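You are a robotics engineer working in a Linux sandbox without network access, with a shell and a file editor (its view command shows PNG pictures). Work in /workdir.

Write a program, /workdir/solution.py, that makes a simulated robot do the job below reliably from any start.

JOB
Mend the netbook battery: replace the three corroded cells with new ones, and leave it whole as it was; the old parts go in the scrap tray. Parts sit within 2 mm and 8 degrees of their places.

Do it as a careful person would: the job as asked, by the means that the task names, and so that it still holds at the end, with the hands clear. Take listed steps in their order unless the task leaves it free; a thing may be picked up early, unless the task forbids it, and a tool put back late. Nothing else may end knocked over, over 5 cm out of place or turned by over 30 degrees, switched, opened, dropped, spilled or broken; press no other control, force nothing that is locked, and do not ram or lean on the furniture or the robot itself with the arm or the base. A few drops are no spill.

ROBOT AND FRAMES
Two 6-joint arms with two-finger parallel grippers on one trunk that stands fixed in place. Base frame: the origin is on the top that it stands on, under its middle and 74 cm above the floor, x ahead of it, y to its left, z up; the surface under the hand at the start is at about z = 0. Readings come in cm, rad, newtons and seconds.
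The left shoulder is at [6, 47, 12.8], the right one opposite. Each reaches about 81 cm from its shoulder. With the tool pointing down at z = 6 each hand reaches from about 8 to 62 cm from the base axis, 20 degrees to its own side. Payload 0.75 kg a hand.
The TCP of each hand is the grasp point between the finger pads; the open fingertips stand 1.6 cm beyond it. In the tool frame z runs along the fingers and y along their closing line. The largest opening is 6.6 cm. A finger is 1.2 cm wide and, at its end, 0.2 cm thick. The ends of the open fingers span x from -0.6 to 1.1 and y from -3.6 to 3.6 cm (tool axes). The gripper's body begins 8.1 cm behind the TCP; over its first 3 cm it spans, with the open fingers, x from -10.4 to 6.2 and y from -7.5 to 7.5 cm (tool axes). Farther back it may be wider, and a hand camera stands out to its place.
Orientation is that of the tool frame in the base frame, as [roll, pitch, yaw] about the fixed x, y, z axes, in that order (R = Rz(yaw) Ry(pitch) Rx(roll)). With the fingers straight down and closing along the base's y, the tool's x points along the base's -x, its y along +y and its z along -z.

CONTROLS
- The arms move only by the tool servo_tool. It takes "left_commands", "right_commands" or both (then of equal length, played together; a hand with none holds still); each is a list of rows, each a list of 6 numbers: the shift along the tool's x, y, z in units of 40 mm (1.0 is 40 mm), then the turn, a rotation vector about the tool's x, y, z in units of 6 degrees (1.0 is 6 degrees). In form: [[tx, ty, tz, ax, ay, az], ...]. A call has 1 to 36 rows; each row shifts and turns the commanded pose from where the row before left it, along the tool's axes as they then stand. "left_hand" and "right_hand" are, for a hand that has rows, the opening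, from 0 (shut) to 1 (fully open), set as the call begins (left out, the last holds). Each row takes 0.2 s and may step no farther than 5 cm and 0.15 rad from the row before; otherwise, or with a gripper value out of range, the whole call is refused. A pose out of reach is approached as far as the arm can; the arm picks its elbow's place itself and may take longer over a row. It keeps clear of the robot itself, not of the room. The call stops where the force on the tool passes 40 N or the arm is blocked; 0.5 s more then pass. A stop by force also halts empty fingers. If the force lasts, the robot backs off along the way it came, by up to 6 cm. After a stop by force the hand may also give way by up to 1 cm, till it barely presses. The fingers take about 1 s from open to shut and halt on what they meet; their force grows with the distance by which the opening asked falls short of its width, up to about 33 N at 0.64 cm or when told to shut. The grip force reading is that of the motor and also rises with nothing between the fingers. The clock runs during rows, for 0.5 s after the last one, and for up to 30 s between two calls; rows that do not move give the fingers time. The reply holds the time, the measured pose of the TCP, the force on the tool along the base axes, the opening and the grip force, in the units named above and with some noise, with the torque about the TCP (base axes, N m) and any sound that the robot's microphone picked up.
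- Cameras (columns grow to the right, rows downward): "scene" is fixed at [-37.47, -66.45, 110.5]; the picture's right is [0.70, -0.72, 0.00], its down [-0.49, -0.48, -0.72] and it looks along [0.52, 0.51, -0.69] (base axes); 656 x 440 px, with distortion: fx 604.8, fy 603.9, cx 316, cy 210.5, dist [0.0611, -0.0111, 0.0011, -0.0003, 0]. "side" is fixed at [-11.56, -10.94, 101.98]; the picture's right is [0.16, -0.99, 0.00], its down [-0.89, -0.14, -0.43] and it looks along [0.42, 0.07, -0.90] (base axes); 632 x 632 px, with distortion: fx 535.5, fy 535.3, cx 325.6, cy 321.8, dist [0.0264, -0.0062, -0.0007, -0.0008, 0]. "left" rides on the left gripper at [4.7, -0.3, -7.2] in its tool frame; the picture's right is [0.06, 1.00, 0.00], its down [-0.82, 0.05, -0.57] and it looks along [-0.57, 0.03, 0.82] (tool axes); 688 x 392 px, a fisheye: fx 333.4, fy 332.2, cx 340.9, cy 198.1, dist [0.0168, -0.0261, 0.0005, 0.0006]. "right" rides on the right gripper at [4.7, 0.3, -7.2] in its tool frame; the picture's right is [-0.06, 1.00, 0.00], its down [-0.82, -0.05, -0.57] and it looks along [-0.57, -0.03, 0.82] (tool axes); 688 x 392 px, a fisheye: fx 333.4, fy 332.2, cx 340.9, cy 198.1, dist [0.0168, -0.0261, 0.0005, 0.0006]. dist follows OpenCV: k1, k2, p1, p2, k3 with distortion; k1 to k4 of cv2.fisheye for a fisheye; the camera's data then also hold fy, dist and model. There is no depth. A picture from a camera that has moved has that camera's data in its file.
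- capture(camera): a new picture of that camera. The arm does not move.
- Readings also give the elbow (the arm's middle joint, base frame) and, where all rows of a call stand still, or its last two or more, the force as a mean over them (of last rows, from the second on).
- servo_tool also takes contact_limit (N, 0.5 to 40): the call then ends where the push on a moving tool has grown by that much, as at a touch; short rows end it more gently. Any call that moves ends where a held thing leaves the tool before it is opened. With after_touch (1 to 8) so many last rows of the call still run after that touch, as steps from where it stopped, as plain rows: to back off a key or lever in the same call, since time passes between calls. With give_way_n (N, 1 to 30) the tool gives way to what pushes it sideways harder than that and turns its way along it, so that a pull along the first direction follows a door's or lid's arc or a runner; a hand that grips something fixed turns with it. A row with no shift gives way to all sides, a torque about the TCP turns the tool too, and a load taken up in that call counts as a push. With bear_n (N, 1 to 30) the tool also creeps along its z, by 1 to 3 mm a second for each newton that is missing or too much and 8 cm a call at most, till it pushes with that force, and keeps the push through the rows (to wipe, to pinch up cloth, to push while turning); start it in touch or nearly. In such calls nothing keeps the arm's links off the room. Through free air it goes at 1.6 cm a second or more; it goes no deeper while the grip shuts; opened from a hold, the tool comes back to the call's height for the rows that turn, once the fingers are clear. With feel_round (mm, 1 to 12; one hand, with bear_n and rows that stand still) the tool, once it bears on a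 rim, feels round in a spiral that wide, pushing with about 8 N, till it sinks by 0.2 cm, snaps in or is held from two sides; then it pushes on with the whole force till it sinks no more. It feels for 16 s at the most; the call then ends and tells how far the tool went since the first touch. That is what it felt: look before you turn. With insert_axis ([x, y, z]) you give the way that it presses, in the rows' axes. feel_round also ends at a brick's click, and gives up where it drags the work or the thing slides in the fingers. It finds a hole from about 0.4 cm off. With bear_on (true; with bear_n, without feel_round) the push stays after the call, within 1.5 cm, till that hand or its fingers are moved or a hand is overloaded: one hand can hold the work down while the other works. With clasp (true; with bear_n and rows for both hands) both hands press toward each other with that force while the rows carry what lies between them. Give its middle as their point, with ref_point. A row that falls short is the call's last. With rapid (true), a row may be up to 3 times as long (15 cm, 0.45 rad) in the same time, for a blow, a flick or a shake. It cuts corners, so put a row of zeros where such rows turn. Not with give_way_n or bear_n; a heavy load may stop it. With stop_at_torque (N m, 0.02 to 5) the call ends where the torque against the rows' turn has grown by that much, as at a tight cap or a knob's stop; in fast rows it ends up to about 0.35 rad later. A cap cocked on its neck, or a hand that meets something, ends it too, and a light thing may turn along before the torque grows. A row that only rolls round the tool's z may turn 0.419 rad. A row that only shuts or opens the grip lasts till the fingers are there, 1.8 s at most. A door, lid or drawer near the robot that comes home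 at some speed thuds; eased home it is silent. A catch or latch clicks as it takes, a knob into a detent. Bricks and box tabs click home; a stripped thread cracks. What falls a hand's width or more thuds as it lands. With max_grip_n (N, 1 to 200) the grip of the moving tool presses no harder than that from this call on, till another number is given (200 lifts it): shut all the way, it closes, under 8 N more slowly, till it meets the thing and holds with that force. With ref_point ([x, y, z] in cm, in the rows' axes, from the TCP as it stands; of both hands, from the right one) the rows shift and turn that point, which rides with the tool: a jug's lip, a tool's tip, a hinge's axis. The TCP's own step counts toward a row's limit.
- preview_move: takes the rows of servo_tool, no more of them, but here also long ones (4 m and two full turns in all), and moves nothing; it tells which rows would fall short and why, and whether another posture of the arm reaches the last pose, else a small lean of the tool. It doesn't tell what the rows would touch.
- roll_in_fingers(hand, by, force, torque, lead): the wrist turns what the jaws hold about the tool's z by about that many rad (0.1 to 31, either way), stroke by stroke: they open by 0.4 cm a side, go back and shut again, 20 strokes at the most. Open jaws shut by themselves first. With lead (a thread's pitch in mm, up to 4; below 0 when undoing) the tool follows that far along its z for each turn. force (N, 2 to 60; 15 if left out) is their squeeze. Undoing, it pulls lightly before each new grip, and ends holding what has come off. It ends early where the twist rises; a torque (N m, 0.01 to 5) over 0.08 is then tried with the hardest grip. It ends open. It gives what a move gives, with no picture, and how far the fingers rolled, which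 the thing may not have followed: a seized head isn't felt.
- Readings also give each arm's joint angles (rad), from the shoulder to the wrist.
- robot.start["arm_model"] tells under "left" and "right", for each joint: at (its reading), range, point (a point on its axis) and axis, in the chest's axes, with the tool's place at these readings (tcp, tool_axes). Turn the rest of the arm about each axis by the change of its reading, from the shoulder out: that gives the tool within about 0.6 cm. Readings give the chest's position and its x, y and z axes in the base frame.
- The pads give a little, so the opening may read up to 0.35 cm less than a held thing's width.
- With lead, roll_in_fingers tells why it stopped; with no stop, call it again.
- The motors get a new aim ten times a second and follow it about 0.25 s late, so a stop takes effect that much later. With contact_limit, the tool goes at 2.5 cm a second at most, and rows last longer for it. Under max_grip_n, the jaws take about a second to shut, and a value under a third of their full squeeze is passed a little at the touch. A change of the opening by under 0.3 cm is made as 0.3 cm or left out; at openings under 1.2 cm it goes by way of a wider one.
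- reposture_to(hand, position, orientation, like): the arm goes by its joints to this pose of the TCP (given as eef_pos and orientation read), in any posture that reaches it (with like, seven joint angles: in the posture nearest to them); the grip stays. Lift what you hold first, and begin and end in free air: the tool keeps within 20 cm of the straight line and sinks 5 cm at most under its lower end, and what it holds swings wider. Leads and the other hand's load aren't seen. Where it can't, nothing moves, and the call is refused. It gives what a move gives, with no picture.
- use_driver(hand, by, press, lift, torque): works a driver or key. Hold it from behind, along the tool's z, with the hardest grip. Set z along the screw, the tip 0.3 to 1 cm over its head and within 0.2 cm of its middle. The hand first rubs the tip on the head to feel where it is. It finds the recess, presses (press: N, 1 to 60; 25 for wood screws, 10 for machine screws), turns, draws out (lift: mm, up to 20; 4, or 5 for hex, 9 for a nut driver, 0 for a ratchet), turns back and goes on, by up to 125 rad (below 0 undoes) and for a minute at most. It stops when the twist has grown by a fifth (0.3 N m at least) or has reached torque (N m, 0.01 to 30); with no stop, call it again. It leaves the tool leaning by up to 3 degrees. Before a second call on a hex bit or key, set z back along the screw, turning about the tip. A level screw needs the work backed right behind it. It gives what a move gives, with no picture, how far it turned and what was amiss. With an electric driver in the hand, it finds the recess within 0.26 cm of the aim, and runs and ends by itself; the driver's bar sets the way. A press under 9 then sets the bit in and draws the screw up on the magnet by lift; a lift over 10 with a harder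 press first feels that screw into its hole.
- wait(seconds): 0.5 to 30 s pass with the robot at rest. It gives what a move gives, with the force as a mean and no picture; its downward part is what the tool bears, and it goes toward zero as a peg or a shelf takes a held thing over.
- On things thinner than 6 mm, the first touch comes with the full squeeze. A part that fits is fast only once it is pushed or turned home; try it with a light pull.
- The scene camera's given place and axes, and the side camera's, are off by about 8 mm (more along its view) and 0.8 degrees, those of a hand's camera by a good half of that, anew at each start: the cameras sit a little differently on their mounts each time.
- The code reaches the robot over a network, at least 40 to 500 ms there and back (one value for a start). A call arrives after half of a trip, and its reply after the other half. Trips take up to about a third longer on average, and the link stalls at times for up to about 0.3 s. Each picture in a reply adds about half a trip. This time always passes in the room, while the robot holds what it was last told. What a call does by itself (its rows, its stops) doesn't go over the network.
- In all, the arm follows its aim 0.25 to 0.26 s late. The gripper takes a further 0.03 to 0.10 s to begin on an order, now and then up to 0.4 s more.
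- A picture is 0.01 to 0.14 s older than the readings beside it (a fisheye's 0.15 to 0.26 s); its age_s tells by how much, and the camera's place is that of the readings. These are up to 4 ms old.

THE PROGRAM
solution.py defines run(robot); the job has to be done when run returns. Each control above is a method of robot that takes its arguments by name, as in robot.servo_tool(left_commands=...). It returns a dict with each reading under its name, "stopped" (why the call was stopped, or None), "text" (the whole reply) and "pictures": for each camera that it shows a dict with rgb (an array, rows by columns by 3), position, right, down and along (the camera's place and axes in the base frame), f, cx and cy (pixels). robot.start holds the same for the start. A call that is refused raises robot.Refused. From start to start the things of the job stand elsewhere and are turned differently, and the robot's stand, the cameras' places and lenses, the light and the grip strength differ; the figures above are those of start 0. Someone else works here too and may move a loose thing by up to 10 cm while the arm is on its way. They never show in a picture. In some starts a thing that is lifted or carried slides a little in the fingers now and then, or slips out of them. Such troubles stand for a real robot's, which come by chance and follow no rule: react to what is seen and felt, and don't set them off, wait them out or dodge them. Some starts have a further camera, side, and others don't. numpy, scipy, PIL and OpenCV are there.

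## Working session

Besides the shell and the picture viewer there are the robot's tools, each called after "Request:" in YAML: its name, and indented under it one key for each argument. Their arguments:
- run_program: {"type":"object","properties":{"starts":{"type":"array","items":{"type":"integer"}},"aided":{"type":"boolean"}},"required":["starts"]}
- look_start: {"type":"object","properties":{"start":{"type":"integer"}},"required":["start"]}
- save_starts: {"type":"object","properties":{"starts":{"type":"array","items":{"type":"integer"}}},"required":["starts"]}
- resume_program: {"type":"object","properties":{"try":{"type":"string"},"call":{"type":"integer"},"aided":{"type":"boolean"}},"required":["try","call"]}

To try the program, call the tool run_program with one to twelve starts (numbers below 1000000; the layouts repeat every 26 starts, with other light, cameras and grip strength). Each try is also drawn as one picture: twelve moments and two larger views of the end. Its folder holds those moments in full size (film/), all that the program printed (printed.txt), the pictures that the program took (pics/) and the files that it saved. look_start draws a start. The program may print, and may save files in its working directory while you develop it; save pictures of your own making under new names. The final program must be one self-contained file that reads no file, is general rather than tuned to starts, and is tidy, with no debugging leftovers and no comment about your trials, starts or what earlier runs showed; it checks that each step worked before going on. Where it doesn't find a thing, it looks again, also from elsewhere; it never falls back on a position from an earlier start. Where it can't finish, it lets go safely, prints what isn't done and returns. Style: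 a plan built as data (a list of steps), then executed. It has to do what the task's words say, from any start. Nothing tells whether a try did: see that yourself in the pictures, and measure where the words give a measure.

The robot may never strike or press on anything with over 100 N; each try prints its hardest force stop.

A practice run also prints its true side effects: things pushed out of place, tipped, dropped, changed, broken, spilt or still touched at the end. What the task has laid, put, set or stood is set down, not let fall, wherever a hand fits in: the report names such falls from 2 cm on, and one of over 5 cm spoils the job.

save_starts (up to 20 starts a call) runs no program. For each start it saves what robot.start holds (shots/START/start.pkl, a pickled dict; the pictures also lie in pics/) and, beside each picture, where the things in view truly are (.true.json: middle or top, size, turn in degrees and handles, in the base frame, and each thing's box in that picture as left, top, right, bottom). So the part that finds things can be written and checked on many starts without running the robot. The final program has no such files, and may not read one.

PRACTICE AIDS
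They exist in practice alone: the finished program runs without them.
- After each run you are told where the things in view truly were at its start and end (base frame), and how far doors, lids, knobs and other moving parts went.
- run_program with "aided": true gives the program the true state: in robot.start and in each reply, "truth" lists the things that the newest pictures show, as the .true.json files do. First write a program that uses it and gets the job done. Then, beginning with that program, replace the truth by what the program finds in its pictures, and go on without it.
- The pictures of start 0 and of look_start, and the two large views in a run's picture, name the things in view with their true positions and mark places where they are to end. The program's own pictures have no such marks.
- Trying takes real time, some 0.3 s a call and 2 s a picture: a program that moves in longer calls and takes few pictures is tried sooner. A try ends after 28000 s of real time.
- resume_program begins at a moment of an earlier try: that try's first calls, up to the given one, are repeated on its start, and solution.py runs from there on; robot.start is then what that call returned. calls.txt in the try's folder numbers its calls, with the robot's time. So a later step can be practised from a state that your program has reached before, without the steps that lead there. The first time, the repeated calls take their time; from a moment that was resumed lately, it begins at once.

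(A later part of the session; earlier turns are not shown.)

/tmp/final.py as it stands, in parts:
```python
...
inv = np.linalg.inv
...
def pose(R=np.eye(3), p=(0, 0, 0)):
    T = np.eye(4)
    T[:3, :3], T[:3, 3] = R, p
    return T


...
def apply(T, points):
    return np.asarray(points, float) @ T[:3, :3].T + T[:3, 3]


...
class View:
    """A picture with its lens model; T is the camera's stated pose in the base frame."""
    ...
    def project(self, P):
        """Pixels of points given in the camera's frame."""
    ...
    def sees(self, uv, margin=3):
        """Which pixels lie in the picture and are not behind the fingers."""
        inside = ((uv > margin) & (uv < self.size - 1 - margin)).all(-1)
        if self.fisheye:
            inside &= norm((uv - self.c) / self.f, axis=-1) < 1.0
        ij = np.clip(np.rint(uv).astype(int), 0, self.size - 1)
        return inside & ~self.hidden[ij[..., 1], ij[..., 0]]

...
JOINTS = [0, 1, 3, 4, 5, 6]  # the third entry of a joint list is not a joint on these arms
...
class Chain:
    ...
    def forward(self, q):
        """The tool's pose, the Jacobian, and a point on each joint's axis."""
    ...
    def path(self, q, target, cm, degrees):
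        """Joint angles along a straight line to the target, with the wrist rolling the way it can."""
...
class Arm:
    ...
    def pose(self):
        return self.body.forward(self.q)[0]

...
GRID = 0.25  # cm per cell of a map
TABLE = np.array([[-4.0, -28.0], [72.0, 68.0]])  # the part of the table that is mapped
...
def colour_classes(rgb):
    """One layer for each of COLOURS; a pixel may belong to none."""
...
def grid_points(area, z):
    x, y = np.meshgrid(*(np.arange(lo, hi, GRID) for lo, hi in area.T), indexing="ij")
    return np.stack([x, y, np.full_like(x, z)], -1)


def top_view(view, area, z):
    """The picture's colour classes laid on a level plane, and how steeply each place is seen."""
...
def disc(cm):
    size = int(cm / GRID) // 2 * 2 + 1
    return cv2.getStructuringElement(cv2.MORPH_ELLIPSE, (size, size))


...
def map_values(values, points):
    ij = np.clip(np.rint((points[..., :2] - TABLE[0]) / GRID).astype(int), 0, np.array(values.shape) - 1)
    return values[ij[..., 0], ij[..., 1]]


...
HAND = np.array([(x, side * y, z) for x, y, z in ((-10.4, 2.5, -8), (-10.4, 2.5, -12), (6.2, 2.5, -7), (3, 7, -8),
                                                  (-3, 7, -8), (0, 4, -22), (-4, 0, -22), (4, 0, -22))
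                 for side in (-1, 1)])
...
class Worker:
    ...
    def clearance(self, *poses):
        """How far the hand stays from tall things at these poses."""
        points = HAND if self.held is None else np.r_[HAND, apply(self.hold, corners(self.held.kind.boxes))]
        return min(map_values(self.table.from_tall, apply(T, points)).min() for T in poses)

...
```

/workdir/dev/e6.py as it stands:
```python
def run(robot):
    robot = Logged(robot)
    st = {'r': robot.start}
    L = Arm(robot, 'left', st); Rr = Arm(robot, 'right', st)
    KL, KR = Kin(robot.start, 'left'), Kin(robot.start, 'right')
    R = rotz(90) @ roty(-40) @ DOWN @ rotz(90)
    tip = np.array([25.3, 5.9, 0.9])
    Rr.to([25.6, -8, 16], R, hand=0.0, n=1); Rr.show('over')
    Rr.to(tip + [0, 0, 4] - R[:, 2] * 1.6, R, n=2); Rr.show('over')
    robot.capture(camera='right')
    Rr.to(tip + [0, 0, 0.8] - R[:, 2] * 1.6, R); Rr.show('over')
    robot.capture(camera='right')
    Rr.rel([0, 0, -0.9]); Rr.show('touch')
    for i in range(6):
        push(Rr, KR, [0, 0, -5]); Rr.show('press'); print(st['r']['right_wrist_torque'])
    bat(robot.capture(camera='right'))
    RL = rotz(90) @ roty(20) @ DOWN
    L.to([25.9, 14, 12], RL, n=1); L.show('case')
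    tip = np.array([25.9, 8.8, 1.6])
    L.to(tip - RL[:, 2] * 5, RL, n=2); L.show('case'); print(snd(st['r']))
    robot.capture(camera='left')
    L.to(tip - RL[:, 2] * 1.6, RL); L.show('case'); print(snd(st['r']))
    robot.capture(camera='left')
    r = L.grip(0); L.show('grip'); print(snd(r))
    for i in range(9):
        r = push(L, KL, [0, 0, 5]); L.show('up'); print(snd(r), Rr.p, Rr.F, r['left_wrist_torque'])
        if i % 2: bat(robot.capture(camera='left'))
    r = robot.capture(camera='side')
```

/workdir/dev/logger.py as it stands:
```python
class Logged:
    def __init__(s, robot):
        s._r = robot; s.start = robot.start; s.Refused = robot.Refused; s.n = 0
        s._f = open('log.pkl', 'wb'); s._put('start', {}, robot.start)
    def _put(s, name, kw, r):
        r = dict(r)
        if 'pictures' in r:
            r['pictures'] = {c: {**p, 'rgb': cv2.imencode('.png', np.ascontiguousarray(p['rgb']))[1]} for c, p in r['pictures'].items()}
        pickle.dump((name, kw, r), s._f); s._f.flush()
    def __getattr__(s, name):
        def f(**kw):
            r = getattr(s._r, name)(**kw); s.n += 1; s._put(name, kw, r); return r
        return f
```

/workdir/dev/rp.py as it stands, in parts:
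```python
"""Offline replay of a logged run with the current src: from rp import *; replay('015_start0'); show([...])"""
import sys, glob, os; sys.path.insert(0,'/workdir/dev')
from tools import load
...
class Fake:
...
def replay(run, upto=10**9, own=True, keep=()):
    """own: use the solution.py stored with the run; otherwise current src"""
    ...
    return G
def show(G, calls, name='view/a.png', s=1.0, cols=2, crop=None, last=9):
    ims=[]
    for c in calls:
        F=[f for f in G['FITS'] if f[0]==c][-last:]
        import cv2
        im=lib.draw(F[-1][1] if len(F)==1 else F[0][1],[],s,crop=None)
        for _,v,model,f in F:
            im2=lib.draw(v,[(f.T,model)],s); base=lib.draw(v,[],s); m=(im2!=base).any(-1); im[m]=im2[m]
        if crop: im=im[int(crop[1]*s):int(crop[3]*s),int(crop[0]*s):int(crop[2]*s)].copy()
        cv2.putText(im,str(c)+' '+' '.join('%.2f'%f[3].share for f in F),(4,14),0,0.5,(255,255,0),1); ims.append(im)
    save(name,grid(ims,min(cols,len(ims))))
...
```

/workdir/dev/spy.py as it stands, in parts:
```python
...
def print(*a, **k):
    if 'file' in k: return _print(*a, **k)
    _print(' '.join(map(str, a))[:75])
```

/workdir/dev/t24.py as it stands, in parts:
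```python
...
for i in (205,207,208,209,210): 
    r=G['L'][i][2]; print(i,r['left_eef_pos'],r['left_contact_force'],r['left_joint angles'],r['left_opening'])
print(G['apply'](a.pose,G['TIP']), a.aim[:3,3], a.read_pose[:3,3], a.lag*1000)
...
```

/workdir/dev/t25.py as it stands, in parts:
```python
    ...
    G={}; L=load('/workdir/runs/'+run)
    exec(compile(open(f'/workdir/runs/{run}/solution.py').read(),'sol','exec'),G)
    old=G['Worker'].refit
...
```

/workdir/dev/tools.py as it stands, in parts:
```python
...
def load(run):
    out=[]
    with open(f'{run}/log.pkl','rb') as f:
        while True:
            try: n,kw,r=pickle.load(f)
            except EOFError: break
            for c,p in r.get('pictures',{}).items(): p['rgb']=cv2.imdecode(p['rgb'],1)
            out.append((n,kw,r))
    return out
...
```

View /workdir/runs/033_start139/film.png

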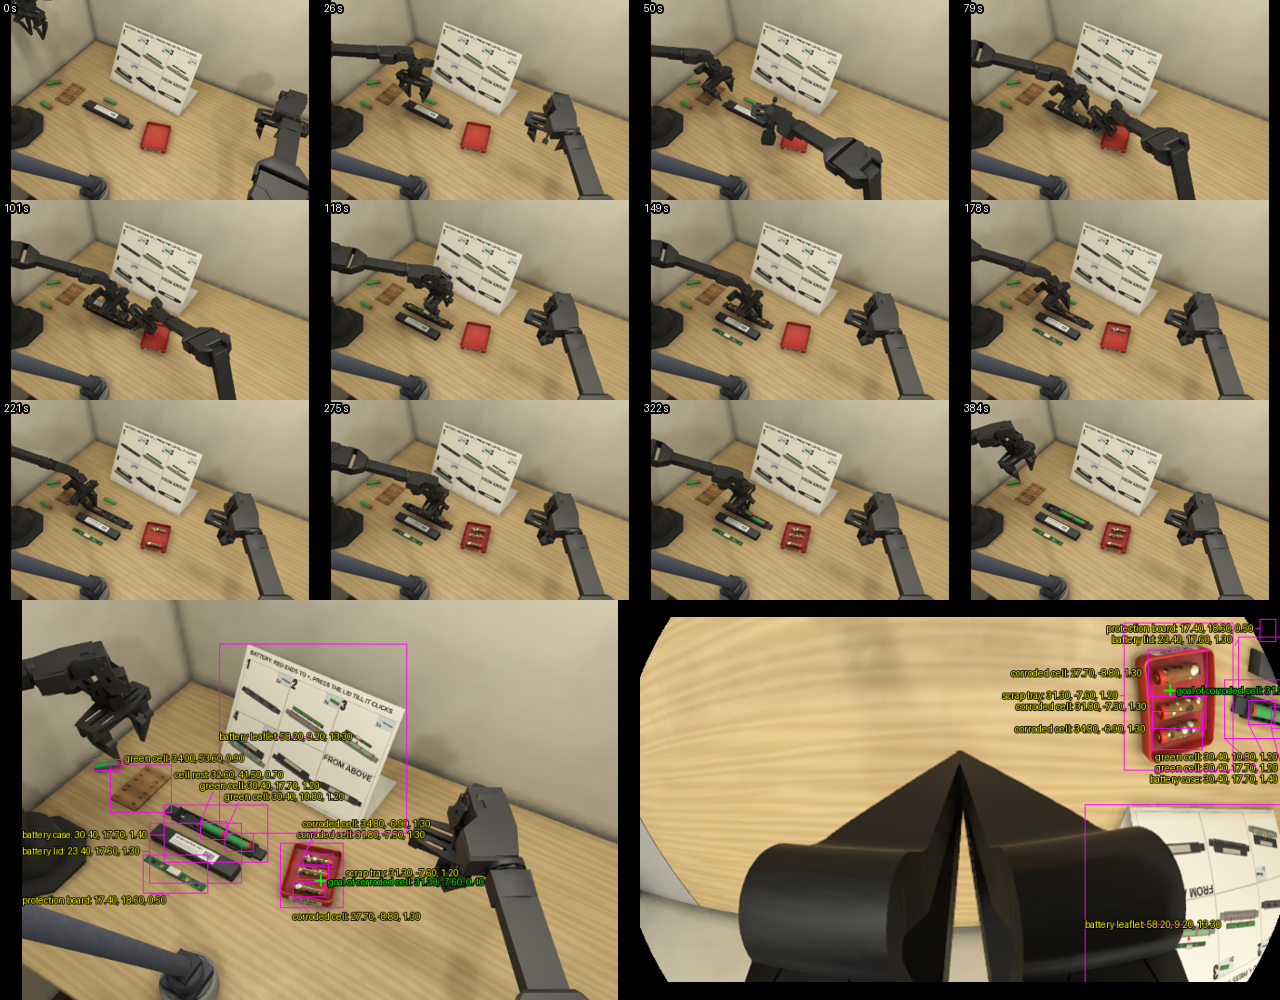

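```bash
cd /workdir; cat > dev/t30.py <<'E'
import sys; sys.path.insert(0,'/workdir/dev')
from rp import *
import numpy as np, cv2
run=sys.argv[1]; n=int(sys.argv[2])
G=replay(run,n); globals().update({k:v for k,v in G.items() if not k.startswith('__')}); job=G['_job']; L=G['L']
np.set_printoptions(precision=1,suppress=True,linewidth=200)
for c in map(int,sys.argv[3].split(',')):
    r=L[c][2]
    T0=pose(Rotation.from_euler('xyz',r['left_orientation']).as_matrix(),r['left_eef_pos'])
    q=np.array(r['left_joint angles'])[JOINTS]; T=job.arm.body.forward(q)[0]
    print(c,T[:3,3],'x',T[:3,0],'z',T[:3,2],'force',r['left_contact_force'],'torque',np.array(r['left_wrist_torque'])*10,'open',r['left_opening'],'clear %.1f'%job.clearance(T),'elbow',r['left_elbow'])
    P=apply(T,HAND); i=np.argsort(-P[:,1])[:4]; print('   ',[(tuple(HAND[k]),tuple(P[k].round(1))) for k in i])
m=job.table.from_tall
im=np.dstack([job.table.bare*120+0,(m<0)*255,(np.abs(m-2.5)<0.13)*255]).astype(np.uint8)
cv2.imwrite('view/a.png',cv2.resize(im[::-1,::-1],None,fx=1.5,fy=1.5,interpolation=0))
for x in (26,30,34,38,42): 
    ys=np.arange(45,68,0.25); v=map_values(m,np.c_[np.full_like(ys,x),ys]); print(x, ys[np.argmax(v<=0)])
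E
python3 dev/t30.py 033_start139 245 236,240,245,246,252
```

```text
lay new cell 3 in, red end to plus: the arm was stopped on its way
lay new cell 3 in, red end to plus: the arm was stopped on its way
log ends
236 [33.9 49.4  7.9] x [ 0.7 -0.8  0. ] z [ 0. -0. -1.] force [3.7, -0.8, 0
    [((np.float64(-10.4), np.float64(-2.5), np.float64(-12.0)), (np.float64
240 [34.3 49.5  8.2] x [ 0.6 -0.8  0. ] z [ 0. -0. -1.] force [0.5, 0.0, -1
    [((np.float64(-10.4), np.float64(-2.5), np.float64(-12.0)), (np.float64Traceback (most recent call last):
  File "/workdir/dev/t30.py", line 9, in <module>
    T0=pose(Rotation.from_euler('xyz',r['left_orientation']).as_matrix(),r['left_eef_pos'])
                                      ~^^^^^^^^^^^^^^^^^^^^
KeyError: 'left_orientation'
```

View /workdir/view/a.png

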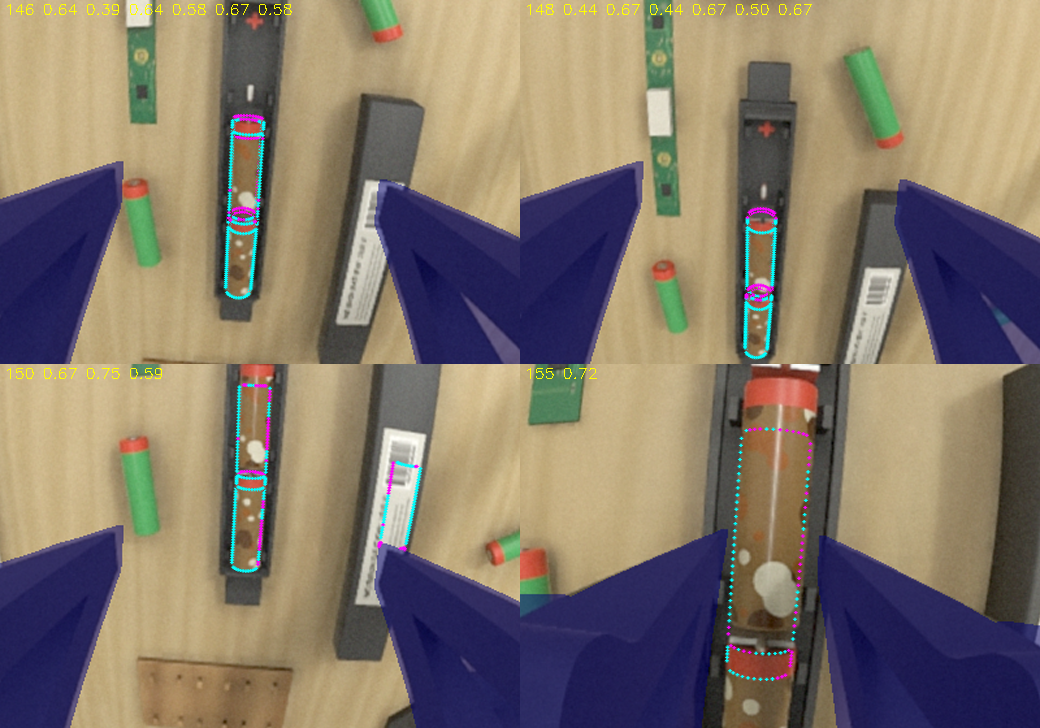

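```bash
cd /workdir; sed -i "s/globals().update({k:v for k,v in G.items() if not k.startswith('__')})/globals().update({k:v for k,v in G.items() if not k.startswith('__') and k!='print'})/; s/print('   ',\[(tuple(HAND\[k\]),tuple(P\[k\].round(1))) for k in i\])/print(np.c_[HAND[i],P[i]])/" dev/t30.py; python3 dev/t30.py 033_start139 245 236,240,246,252
```

```text
lay new cell 3 in, red end to plus: the arm was stopped on its way
lay new cell 3 in, red end to plus: the arm was stopped on its way
log ends
236 [33.9 49.4  7.9] x [ 0.7 -0.8  0. ] z [ 0. -0. -1.] force [3.7, -0.8, 0.0] torque [ 0.  -3.1  1.1] open 4.81 clear 10.1 elbow [7.89, 47.2, 43.32]
[[-10.4  -2.5 -12.   28.8  59.1  19.7]
 [-10.4  -2.5  -8.   28.9  59.   15.7]
 [ -3.   -7.   -8.   37.1  56.4  15.8]
 [-10.4   2.5 -12.   25.1  55.8  19.7]]
240 [34.3 49.5  8.2] x [ 0.6 -0.8  0. ] z [ 0. -0. -1.] force [0.5, 0.0, -1.9] torque [-0.4 -3.3  0.4] open 4.81 clear 10.6 elbow [7.98, 47.21, 43.3]
[[-10.4  -2.5 -12.   29.4  59.1  20.1]
 [-10.4  -2.5  -8.   29.4  59.1  16.1]
 [ -3.   -7.   -8.   37.6  56.3  16.2]
 [-10.4   2.5 -12.   25.5  55.9  20.1]]
246 [34.7 50.1  5.4] x [ 0.8 -0.7  0. ] z [ 0. -0. -1.] force [2.1, 0.5, -2.6] torque [-0.9 -0.5  0.3] open 2.52 clear 10.0 elbow [10.21, 47.6, 43.1]
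[[-10.4  -2.5 -12.   28.4  59.2  17.1]
 [-10.4  -2.5  -8.   28.4  59.1  13.1]
 [ -3.   -7.   -8.   37.   57.6  13.2]
 [-10.4   2.5 -12.   25.1  55.5  17.2]]
252 [34.5 50.   4.9] x [ 0.7 -0.7  0. ] z [ 0. -0. -1.] force [1.5, 0.7, -2.8] torque [-0.5 -1.1  0.8] open 2.44 clear 10.0 elbow [10.6, 47.6, 43.0]
[[-10.4  -2.5 -12.   28.5  59.2  16.6]
 [-10.4  -2.5  -8.   28.5  59.1  12.6]
 [ -3.   -7.   -8.   37.   57.4  12.7]
 [-10.4   2.5 -12.   25.1  55.5  16.7]]
26 45.0
30 45.0
34 45.0
38 45.0
42 45.0
```

View /workdir/view/a.png

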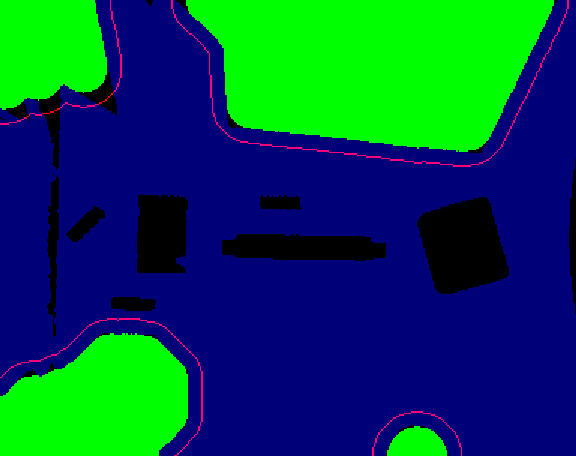

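```bash
cd /workdir; ls -d runs/* | awk -F_ '{print $1}' | uniq -c | tail -12; cat src/20_vision.py | sed -n 1,110p; sed -n 20,32p src/50_table.py; df -h /workdir | tail -1
```

```text
      1 runs/022
      1 runs/023
      1 runs/024
      6 runs/025
      6 runs/026
      6 runs/027
      7 runs/028
      7 runs/029
      4 runs/030
      5 runs/031
      8 runs/032
     12 runs/033
# ---------------------------------------------------------------- pictures

WOOD = np.array([165.0, 140.0, 92.0])
# Each kind of edge: colour weights that read higher inside than outside, and the least step.
# A spotted thing's edge is any change of colour.
EDGE_KINDS = {
    "dark": ((-1.0, 0.0, 0.55), 14),
    "finger": ((-1.0, -0.3, 0.3), 25),
    "white": ((0.2, 0.3, 0.5), 25),
    "green": ((-1.0, 1.0, 0.0), 12),
    "red": ((1.0, -1.0, 0.0), 25),
    "gold": ((1.0, 0.3, -0.6), 25),
    "spotted": ((0.0, 0.0, 0.0), 15),
}


class View:
    """A picture with its lens model; T is the camera's stated pose in the base frame."""

    def __init__(self, picture):
        self.raw = np.asarray(picture["rgb"], np.float32)
        self.rgb = self.raw
        self.size = np.array(self.raw.shape[1::-1])
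        self.f = np.array([picture["f"], picture.get("fy", picture["f"])])
        self.c = np.array([picture["cx"], picture["cy"]])
        self.k = np.r_[picture.get("dist", []), np.zeros(5)][:5]
        self.fisheye = picture.get("model") == "fisheye"
        axes = np.c_[picture["right"], picture["down"], picture["along"]]
        self.T = pose(Rotation.from_matrix(axes).as_matrix(), picture["position"])
        self.hidden = np.zeros(self.raw.shape[:2], bool)

    def balance(self, gain=np.ones(3)):
        """Gives the table top its usual colour; keeps the gain given where too little of it shows."""
        v, u = np.mgrid[2:self.size[1]:8, 2:self.size[0]:8]
        uv = np.stack([u, v], -1)
        downward = self.rays(uv) @ self.T[2, :3] < -0.6
        px = self.raw[v, u][downward & self.sees(uv)]
        r, g, b = px.T + 1
        wood = (r > 60) & (g / r > 0.62) & (g / r < 1.04) & (b / g < 0.84) & (b / g > 0.36)
        if wood.sum() > 150:
            gain = WOOD / np.median(px[wood], axis=0)
        self.rgb = (self.raw * gain).astype(np.float32)
        return gain

    def _bend(self, m):
        k = self.k
        r2 = (m * m).sum(-1, keepdims=True)
        if self.fisheye:
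            return m * (1 + r2 * (k[0] + r2 * (k[1] + r2 * (k[2] + r2 * k[3]))))
        skew = 2 * m.prod(-1, keepdims=True) * k[[2, 3]] + (r2 + 2 * m * m) * k[[3, 2]]
        return m * (1 + r2 * (k[0] + r2 * (k[1] + r2 * k[4]))) + skew

    def project(self, P):
        """Pixels of points given in the camera's frame."""
        if self.fisheye:
            r = norm(P[..., :2], axis=-1, keepdims=True) + 1e-9
            m = P[..., :2] / r * np.minimum(np.arctan2(r, P[..., 2:]), 1.6)
        else:
            m = np.clip(P[..., :2] / np.maximum(P[..., 2:], 1e-3), -1.3, 1.3)
        return self._bend(m) * self.f + self.c

    def rays(self, uv):
        target = (np.asarray(uv, float) - self.c) / self.f
        m = target.copy()
        for _ in range(8):
            m += target - self._bend(m)
        if self.fisheye:
            angle = norm(m, axis=-1, keepdims=True) + 1e-9
            return np.concatenate([m / angle * np.sin(angle), np.cos(angle)], -1)
        return unit(np.concatenate([m, np.ones_like(m[..., :1])], -1))

    def sees(self, uv, margin=3):
        """Which pixels lie in the picture and are not behind the fingers."""
        inside = ((uv > margin) & (uv < self.size - 1 - margin)).all(-1)
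        if self.fisheye:
            inside &= norm((uv - self.c) / self.f, axis=-1) < 1.0
        ij = np.clip(np.rint(uv).astype(int), 0, self.size - 1)
        return inside & ~self.hidden[ij[..., 1], ij[..., 0]]

    def without(self, T, boxes):
        """This view with a thing at T (in the camera's frame) blanked out."""
        mask = self.hidden.astype(np.uint8)
        for lo, hi in boxes:
            cuts = np.linspace(lo[0], hi[0], int(hi[0] - lo[0]) + 2)
            for ends in zip(cuts, cuts[1:]):
                corners = [(x, y, z) for x in ends for y in (lo[1], hi[1]) for z in (lo[2], hi[2])]
                hull = cv2.convexHull(np.rint(self.project(apply(T, corners))).astype(np.int32))
                cv2.fillConvexPoly(mask, hull, 1)
                cv2.polylines(mask, [hull], True, 1, 5)
        view = copy.copy(self)
        view.hidden = mask > 0
        return view

    def sample(self, uv):
        flat_uv = uv.reshape(-1, uv.shape[-2], 2).astype(np.float32)
        colours = cv2.remap(self.rgb, flat_uv[..., 0], flat_uv[..., 1], cv2.INTER_LINEAR,
                            borderMode=cv2.BORDER_REPLICATE)
        return colours.reshape(uv.shape[:-1] + (3,))


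class Edges:
    """Points on a thing's edges, each with its tangent, its inward direction and its kind."""

    def __init__(self, P=(), along=(), inward=(), kind=()):
        self.P, self.along, self.inward = (np.reshape(a, (-1, 3)).astype(float) for a in (P, along, inward))
        self.kind = np.broadcast_to(np.asarray(kind, "U8"), len(self.P))

    def __add__(self, other):
        return Edges(*(np.concatenate([getattr(self, a), getattr(other, a)])
                       for a in ("P", "along", "inward", "kind")))

def grid_points(area, z):
    x, y = np.meshgrid(*(np.arange(lo, hi, GRID) for lo, hi in area.T), indexing="ij")
    return np.stack([x, y, np.full_like(x, z)], -1)


def top_view(view, area, z):
    """The picture's colour classes laid on a level plane, and how steeply each place is seen."""
    P = apply(inv(view.T), grid_points(area, z))
    uv = view.project(P)
    seen = view.sees(uv) & (P[..., 2] > 0)
    layers = colour_classes(view.rgb)
    maps = np.dstack([cv2.remap(layers[..., i:i + 3], *np.float32(np.moveaxis(uv, -1, 0)), cv2.INTER_LINEAR)
/dev/vda        252G  7.1G   75G   9% /
```

```bash
cd /workdir; cat > dev/t31.py <<'E'
"""cache the calibrated sweep views of logged runs"""
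import sys,glob,os,pickle; sys.path.insert(0,'/workdir/dev')
import numpy as np, cv2, rp
def load(run,n=30):
    out=[]
    with open(f'{run}/log.pkl','rb') as f:
        while len(out)<n:
            try: nm,kw,r=pickle.load(f)
            except EOFError: break
            for c,p in r.get('pictures',{}).items(): p['rgb']=cv2.imdecode(p['rgb'],1)
            out.append((nm,kw,r))
    return out
os.makedirs('cache',exist_ok=True)
runs=[r for p in sys.argv[1:] for r in sorted(glob.glob(f'runs/{p}*'))]
for run in runs:
    name=os.path.basename(run)
    if os.path.exists(f'cache/{name}.pkl'): continue
    try:
        L=load(run)
        if len(L)<24: continue
        G={}; exec(compile(open(f'{run}/solution.py').read(),'sol','exec'),G)
        keep=[]; T0=G['Table']
        class Stop(Exception): pass
        def Table(views=()):
            if views: keep.append(views)
            if len(keep)==2: raise Stop
            return T0(views)
        G['Table']=Table
        try: G['run'](rp.Fake(L,29,()),False)
        except Stop: pass
        pickle.dump([dict(v.__dict__,raw=v.raw.astype(np.uint8),rgb=None,gain=(v.rgb.mean((0,1))/v.raw.mean((0,1)))) for v in keep[1]],open(f'cache/{name}.pkl','wb'))
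    except BaseException as e: print(name,repr(e))
E
(python3 dev/t31.py 025 026 027 028 029 & python3 dev/t31.py 030 031 032 033; wait); ls cache | wc -l
```

```text
61
```

```bash
cd /workdir; cat > dev/sv.py <<'E'
import sys,glob,os,pickle; sys.path.insert(0,'/workdir/dev')
exec(''.join(open(f).read() for f in sorted(glob.glob('/workdir/src/*.py'))))
def views_of(name):
    V=[]
    for d in pickle.load(open(f'/workdir/cache/{name}.pkl','rb')):
        v=View.__new__(View); v.__dict__.update(d); v.raw=v.raw.astype(np.float32); v.rgb=(v.raw*v.gain).astype(np.float32); V.append(v)
    return V
NAMES=[os.path.basename(f)[:-4] for f in sorted(glob.glob('/workdir/cache/*.pkl'))]
def mosaic(ims,cols):
    ims=ims+[np.zeros_like(ims[0])]*(-len(ims)%cols)
    return np.vstack([np.hstack(ims[i:i+cols]) for i in range(0,len(ims),cols)])
def toprgb(v,z=0):
    P=apply(inv(v.T),grid_points(TABLE,z)); uv=v.project(P); seen=v.sees(uv)&(P[...,2]>0)
    return cv2.remap(v.rgb,*np.float32(np.moveaxis(uv,-1,0)),cv2.INTER_LINEAR)*seen[...,None]
E
cat > dev/t32.py <<'E'
from sv import *
ims=[]
for n in NAMES:
    t=Table(views_of(n)); m=t.from_tall
    im=np.dstack([t.bare*120+0,(m<0)*200,(m<0)*0]).astype(np.uint8); im[:,int((59+28)/GRID)]=(255,255,255)
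    im=cv2.resize(im[::-1,::-1],None,fx=0.42,fy=0.42,interpolation=cv2.INTER_AREA).copy(); cv2.putText(im,n[9:],(70,120),0,0.45,(0,255,255),1); im[:,-1]=255; ims.append(im)
cv2.imwrite('view/a.png',mosaic(ims,9))
E
cd dev; python3 -c "import os;os.chdir('..');import sys;sys.path.insert(0,'dev');exec(open('dev/t32.py').read())"
```

```text
(no output)
```

View /workdir/view/a.png

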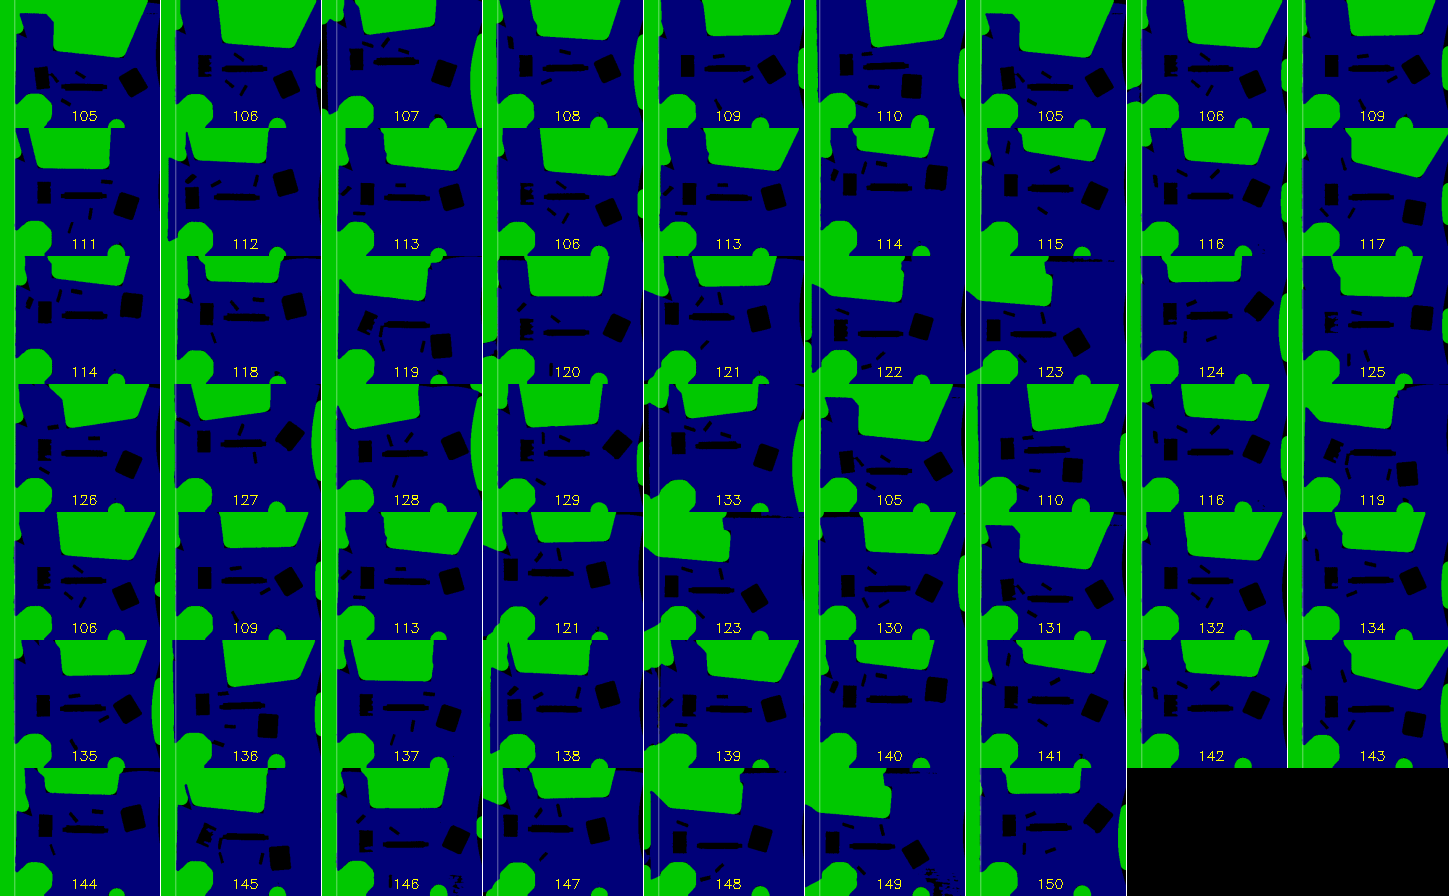

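```bash
cd /workdir; cat > dev/t33.py <<'E'
import sys; sys.path.insert(0,'dev')
from sv import *
ims=[]
for n in NAMES:
    V=views_of(n); t=Table(V); P=t.points
    wall=(P[...,1]>62.5)&(P[...,0]>22)&(P[...,0]<42)
    tab=cv2.erode(np.uint8(t.bare&(P[...,1]<57)&(P[...,0]>10)&(P[...,0]<50)),disc(2))>0
    best_w=np.full(wall.shape,9.); best_t=best_w.copy()
    for v in V:
        c=cv2.GaussianBlur(toprgb(v),(0,0),1.0); _,steep=top_view(v,TABLE,0.); ok=cv2.erode(np.uint8(steep>0.45),disc(1.5))>0
        br=c[...,2]/(c[...,0]+1); cls=colour_classes(c)[...,0]>0
        best_w=np.where(ok&(c[...,0]>60),np.minimum(best_w,br),best_w); best_t=np.where(ok&cls,np.minimum(best_t,br),best_t)
    w=best_w[wall&(best_w<9)]; tt=best_t[tab&(best_t<9)]
    print(n[9:],'wall %.2f %.2f'%tuple(np.percentile(w,[2,50])),'table %.2f %.2f %.2f'%tuple(np.percentile(tt,[50,98,99.9])),'MISS' if t.bare[wall].mean()>0.1 else '', end=' | ' if NAMES.index(n)%2==0 else '\n')
    if n[9:] in('139','147','149','123','112','148'): ims.append(cv2.resize(V[1].rgb.clip(0,255).astype(np.uint8)[...,::-1],None,fx=0.6,fy=0.6))
h=min(i.shape[0] for i in ims); w=min(i.shape[1] for i in ims)
cv2.imwrite('view/a.png',mosaic([cv2.resize(i,(w,h)) for i in ims[:6]],3))
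E
python3 dev/t33.py
```

```text
105 wall 0.72 0.75 table 0.54 0.60 0.62  | 106 wall 0.73 0.76 table 0.54 0.59 0.62 
107 wall 0.53 0.77 table 0.55 0.59 0.61 MISS | 108 wall 0.73 0.75 table 0.55 0.60 0.62 
109 wall 0.74 0.76 table 0.55 0.60 0.62  | 110 wall 0.74 0.77 table 0.55 0.60 0.62 
105 wall 0.72 0.75 table 0.54 0.59 0.63  | 106 wall 0.74 0.76 table 0.54 0.59 0.62 
109 wall 0.74 0.76 table 0.55 0.60 0.62  | 111 wall 0.76 0.77 table 0.55 0.61 0.63 
112 wall 0.56 0.77 table 0.55 0.60 0.62 MISS | 113 wall 0.75 0.76 table 0.55 0.59 0.62 
106 wall 0.74 0.76 table 0.54 0.60 0.62  | 113 wall 0.75 0.76 table 0.54 0.59 0.62 
114 wall 0.74 0.77 table 0.55 0.59 0.62  | 115 wall 0.73 0.76 table 0.54 0.59 0.60 
116 wall 0.76 0.78 table 0.54 0.61 0.64  | 117 wall 0.72 0.74 table 0.54 0.59 0.61 
114 wall 0.74 0.77 table 0.55 0.59 0.61  | 118 wall 0.74 0.76 table 0.55 0.60 0.61 
119 wall 0.75 0.76 table 0.55 0.59 0.61  | 120 wall 0.74 0.74 table 0.54 0.60 0.64 
121 wall 0.51 0.54 table 0.55 0.60 0.63 MISS | 122 wall 0.54 0.75 table 0.54 0.59 0.61 MISS
123 wall 0.51 0.53 table 0.55 0.59 0.63 MISS | 124 wall 0.73 0.75 table 0.55 0.59 0.62 
125 wall 0.75 0.77 table 0.54 0.59 0.60  | 126 wall 0.75 0.77 table 0.55 0.59 0.63 
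127 wall 0.73 0.77 table 0.55 0.60 0.64  | 128 wall 0.74 0.76 table 0.55 0.60 0.62 
129 wall 0.73 0.75 table 0.54 0.59 0.61  | 133 wall 0.52 0.76 table 0.55 0.60 0.61 MISS
105 wall 0.72 0.75 table 0.54 0.60 0.63  | 110 wall 0.75 0.77 table 0.55 0.60 0.62 
116 wall 0.76 0.78 table 0.55 0.61 0.64  | 119 wall 0.75 0.76 table 0.55 0.59 0.61 
106 wall 0.73 0.76 table 0.54 0.59 0.62  | 109 wall 0.74 0.76 table 0.55 0.60 0.62 
113 wall 0.75 0.76 table 0.54 0.59 0.62  | 121 wall 0.52 0.54 table 0.55 0.60 0.63 MISS
123 wall 0.51 0.53 table 0.55 0.59 0.63 MISS | 130 wall 0.75 0.76 table 0.55 0.61 0.63 
131 wall 0.73 0.75 table 0.53 0.59 0.62  | 132 wall 0.74 0.76 table 0.54 0.59 0.62 
134 wall 0.74 0.76 table 0.55 0.60 0.62  | 135 wall 0.74 0.76 table 0.54 0.59 0.61 
136 wall 0.73 0.75 table 0.55 0.59 0.61  | 137 wall 0.75 0.76 table 0.55 0.60 0.63 
138 wall 0.55 0.76 table 0.55 0.60 0.62 MISS | 139 wall 0.70 0.72 table 0.54 0.59 0.61 MISS
140 wall 0.74 0.76 table 0.55 0.60 0.62  | 141 wall 0.73 0.77 table 0.55 0.59 0.61 
142 wall 0.73 0.75 table 0.54 0.59 0.61  | 143 wall 0.73 0.76 table 0.54 0.60 0.63 
144 wall 0.72 0.75 table 0.55 0.59 0.61  | 145 wall 0.72 0.74 table 0.55 0.58 0.60 
146 wall 0.75 0.76 table 0.54 0.61 0.64  | 147 wall 0.51 0.53 table 0.55 0.59 0.62 MISS
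148 wall 0.52 0.74 table 0.54 0.60 0.62 MISS | 149 wall 0.51 0.53 table 0.55 0.62 0.65 MISS
150 wall 0.72 0.75 table 0.55 0.60 0.62  | 
```

View /workdir/view/a.png

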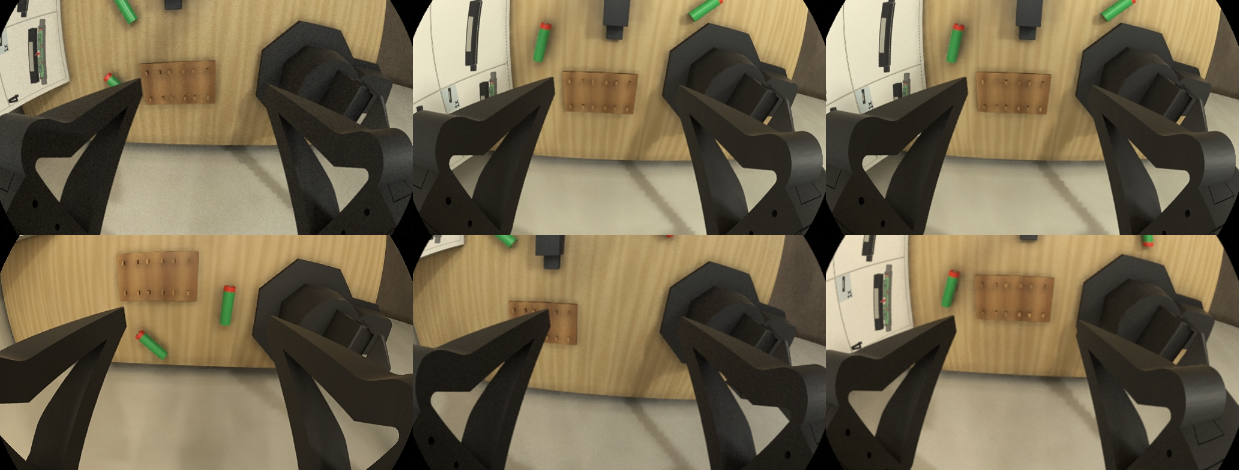

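```bash
cd /workdir; cat src/10_geometry.py; grep -n -A22 "STEP take the lid off" runs/033_start142/notes.txt | head -75 | cut -c1-170; grep -n -B6 "missed the case" runs/033_start148/notes.txt | cut -c1-170
```

```text
# ---------------------------------------------------------------- geometry

X, Y, Z = np.eye(3)
inv = np.linalg.inv
norm = np.linalg.norm


def turn(axis, degrees):
    return Rotation.from_rotvec(np.radians(degrees) * np.asarray(axis, float)).as_matrix()


def pose(R=np.eye(3), p=(0, 0, 0)):
    T = np.eye(4)
    T[:3, :3], T[:3, 3] = R, p
    return T


def shift(x=0.0, y=0.0, z=0.0):
    return pose(p=(x, y, z))


def flat(x, y, yaw, z=0.0):
    return pose(turn(Z, yaw), (x, y, z))


def from_twist(v):
    return pose(Rotation.from_rotvec(v[3:]).as_matrix(), v[:3])


def to_twist(T):
    return np.r_[T[:3, 3], Rotation.from_matrix(T[:3, :3]).as_rotvec()]


def apply(T, points):
    return np.asarray(points, float) @ T[:3, :3].T + T[:3, 3]


def unit(v):
    return v / (norm(v, axis=-1, keepdims=True) + 1e-12)


def yaw_of(T):
    return np.degrees(np.arctan2(T[1, 0], T[0, 0]))


def wrap(degrees, period=360.0):
    return (degrees + period / 2) % period - period / 2


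def levelled(T):
    return flat(T[0, 3], T[1, 3], yaw_of(T), T[2, 3])


def slope_of(T):
    return np.degrees(np.arcsin(np.clip(T[2, 0], -1, 1)))


def unrolled(T):
    return levelled(T) @ pose(turn(Y, -slope_of(T)))


def raised(T, cm):
    return shift(z=cm) @ T


def apart(A, B):
    return norm(A[:2, 3] - B[:2, 3])


def spread(cm, degrees):
    """Standard deviations of a pose, as a twist."""
    return np.r_[np.broadcast_to(cm, 3), np.radians(np.broadcast_to(degrees, 3))]


4:[23] STEP take the lid off t 37
5-[25]   refit battery OK (30.92 18.12 0.00 y-89.7 p0.0) sh 0.94 iv 0.99 n 327 sd [0.02 0.02 0.02] d [ 0.01 -0.01  0.   -0.04  0.05  0.02]
6-[35]   camera right [0.53 0.5  0.53 0.98] [ 0.1  -0.29 -0.38  0.49  0.33  0.38]
7-[35]   calibrate right 4 (30.95 18.20 0.00 y-89.7 p0.0) chi 0.38
8-[37]    settle r z 1.35 [-0.   -0.08  0.12 -0.35]
9-[39]    push r -14.0 tip [31.04  6.31  1.1 ] [ 1.   3.4 18.8]  True
10-[41]   refit battery OK (30.89 18.05 0.01 y-89.7 p0.0) sh 1.00 iv 0.60 n 195 sd [0.01 0.02 0.04] d [ 0.07 -0.03  0.01  0.01 -0.25 -0.04]
11-[42]    settle l z 3.86 [0.11 0.05 0.03 0.3 ]
12-[43]   refit battery OK (30.90 18.06 -0.00 y-89.8 p0.0) sh 0.95 iv 0.50 n 157 sd [0.01 0.02 0.03] d [-0.01  0.01 -0.01 -0.01 -0.2  -0.05]
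13-[44]    settle l z 3.65 [-0.06  0.06 -0.03 -0.31]
14-[46]    grip (0,) 3.5
15-[47]    push l 3.5 tip [30.95  8.05  1.55] [-4.6  4.4 -2.1]  True
16-[48]    push r -3.0 tip [31.04  6.28  1.11] [ 0.3  2.9 22.8]  True
17-[49]    push l 3.5 tip [30.96  8.04  1.55] [ 0.5  1.4 -3.5]  True
18-[50]    push r -3.0 tip [31.04  6.27  1.11] [ 0.8  2.1 26.4]  True
19-[51]    push l 3.5 tip [30.95  8.03  1.56] [-5.4  6.  -7.2]  True
20-[52]    push r -3.0 tip [31.04  6.25  1.12] [-3.2 -2.8 28.6]  True
21-[53]    push l 3.5 tip [30.95  8.01  1.57] [-2.8  4.9 -7.1]  True
22-[54]    push l 3.5 tip [30.95  8.    1.57] [ -4.7   8.1 -14.1]  True
23-[55]    STOP left stopped in row 2 (right hand): the force on the tool passed its limit at 40 N (the readings are from after the stop); the commanded pose is now the m
24-[55]    push l 3.5 tip [31.06  7.9   1.75] [-2.1  1.6  0.7] heard: pop False
25-[56] TROUBLE the lid does not come off ['take_lid_off:1490', 'pull_lid:1479']
26-[56] RECOVER
--
28:[61] STEP take the lid off t 107
29-[63]   refit battery OK (30.87 18.07 0.09 y-89.4 p0.0) sh 0.88 iv 1.00 n 323 sd [0.02 0.02 0.02] d [-0.   -0.03  0.09  0.15  0.07  0.38]
30-[73]   camera right [0.87 0.5  0.5  0.93] [ 0.1  -0.29 -0.39  0.45  0.32  0.36]
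31-[73]   calibrate right 4 (30.88 18.17 0.09 y-89.5 p0.0) chi 0.64
32-[77]    settle r z 1.44 [ 0.16 -0.13 -0.1   0.16]
33-[79]    push r -14.0 tip [30.84  6.28  1.05] [-2.2 -1.8 18.7]  True
34-[81]   refit battery OK (30.83 17.99 0.10 y-89.5 p0.0) sh 1.00 iv 0.60 n 195 sd [0.01 0.02 0.04] d [ 0.08 -0.04  0.1   0.02 -0.24 -0.09]
35-[82]    settle l z 3.95 [-0.07 -0.05  0.05 -0.11]
36-[83]   refit battery OK (30.82 17.99 0.10 y-89.5 p0.0) sh 1.00 iv 0.50 n 162 sd [0.01 0.02 0.03] d [ 0.   -0.01  0.01  0.02 -0.25 -0.01]
37-[84]    settle l z 3.75 [-0.12 -0.04 -0.04 -0.27]
38-[86]    grip (0,) 3.5
39-[87]    push l 3.5 tip [30.93  8.02  1.7 ] [-0.7  1.9 -0.5]  True
40-[88]    push r -3.0 tip [30.83  6.27  1.05] [ 3.8  6.  23.8]  True
41-[89]    push l 3.5 tip [31.    7.97  1.76] [ 2.7 -1.   0.5]  True
42-[90]    push r -3.0 tip [30.83  6.26  1.06] [ 3.2  6.  26.7]  True
43-[91]    push l 3.5 tip [31.01  7.96  1.79] [-0.2  0.7 -2.7]  True
44-[92]    push r -3.0 tip [30.82  6.23  1.06] [ 1.   2.1 28.8]  True
45-[93]    push l 3.5 tip [31.01  7.94  1.9 ] [-4.5  5.2 -6.3]  True
46-[94]    push l 3.5 tip [31.    7.93  1.92] [-2.3  4.  -8.3]  True
47-[95]    push l 3.5 tip [31.02  7.93  1.96] [-2.3  6.6 -7.9]  True
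48-[96]    push l 3.5 tip [31.1   7.82  2.11] [ -1.1   5.9 -10.9]  True
49-[97]    push l 3.5 tip [31.98  7.93  2.84] [ -1.9  12.1 -10.4]  True
50-[98]    push l 3.5 tip [32.03  7.88  2.95] [ -2.3  12.7 -12.7]  True
--
57:[107] STEP take the lid off t 185
58-[109]   refit battery FAIL (30.82 17.99 0.10 y-89.5 p0.0) sh 0.56 iv 1.00 n 233 sd [0.04 0.02 0.04] d [-0.55  0.42  0.12  0.07 -0.16 -3.69]
59-[111]   recognise battery True (31.24 18.44 0.00 y-93.1 p0.0)
60-[113]   refit battery FAIL (31.24 18.44 0.00 y-93.1 p0.0) sh 0.51 iv 1.00 n 234 sd [0.04 0.02 0.04] d [-0.06  0.01  0.14  0.08 -0.17 -0.01]
61-[115]   recognise battery True (31.25 18.42 0.01 y-93.1 p0.0)
62-[117]   refit battery OK (31.24 18.52 0.11 y-93.2 p0.0) sh 0.63 iv 0.95 n 236 sd [0.04 0.02 0.04] d [-0.1  -0.02  0.11  0.1  -0.16 -0.03]
63-[127]   camera right [0.94 0.5  0.5  0.78] [ 0.11 -0.29 -0.38  0.45  0.31  0.38]
64-[127]   calibrate right 4 (31.00 18.94 0.11 y-95.0 p0.0) chi 3.11
65-[127]   calibrate right 3 (31.06 18.54 0.11 y-93.9 p0.0) chi 2.26
66-[127] TROUBLE the pictures of the battery do not agree ['take_lid_off:1486', 'hold_case_down:1460', 'calibrate:1394']
67-[127] RECOVER
68:[130] STEP take the lid off t 231
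69-[132]   refit battery OK (31.26 18.50 0.13 y-93.2 p0.0) sh 0.69 iv 0.91 n 236 sd [0.04 0.02 0.04] d [ 0.02  0.03  0.13  0.1  -0.2  -0.  ]
70-[142]   camera right [0.93 0.64 0.5  0.75] [ 0.1  -0.29 -0.38  0.46  0.31  0.38]
71-[142]   calibrate right 4 (31.04 18.98 0.13 y-95.0 p0.0) chi 3.17
72-[142]   calibrate right 3 (31.10 18.51 0.13 y-93.9 p0.0) chi 2.01
73-[142] TROUBLE the pictures of the battery do not agree ['take_lid_off:1486', 'hold_case_down:1460', 'calibrate:1394']
74-[142] STEP let go t 262
4-[23] STEP take the lid off t 38
5-[25]   refit battery OK (25.53 22.83 -0.01 y-90.1 p0.0) sh 1.00 iv 1.00 n 340 sd [0.02 0.02 0.02] d [-0.01 -0.02 -0.01  0.02  0.03  0.02]
6-[35]   camera right [0.84 0.42 0.5  0.98] [ 0.01  0.21 -0.22  0.12  0.56  0.07]
7-[35]   calibrate right 3 (25.58 22.94 -0.01 y-89.9 p0.0) chi 0.63
8-[37]    settle r z 1.34 [0.08 0.1  0.02 0.17]
9-[39]    push r -14.0 tip [25.56 11.1   1.3 ] [-4.3 -7.4 20.8]  True
10:[39] TROUBLE the right fingers missed the case's ear ['take_lid_off:1486', 'hold_case_down:1465']
```

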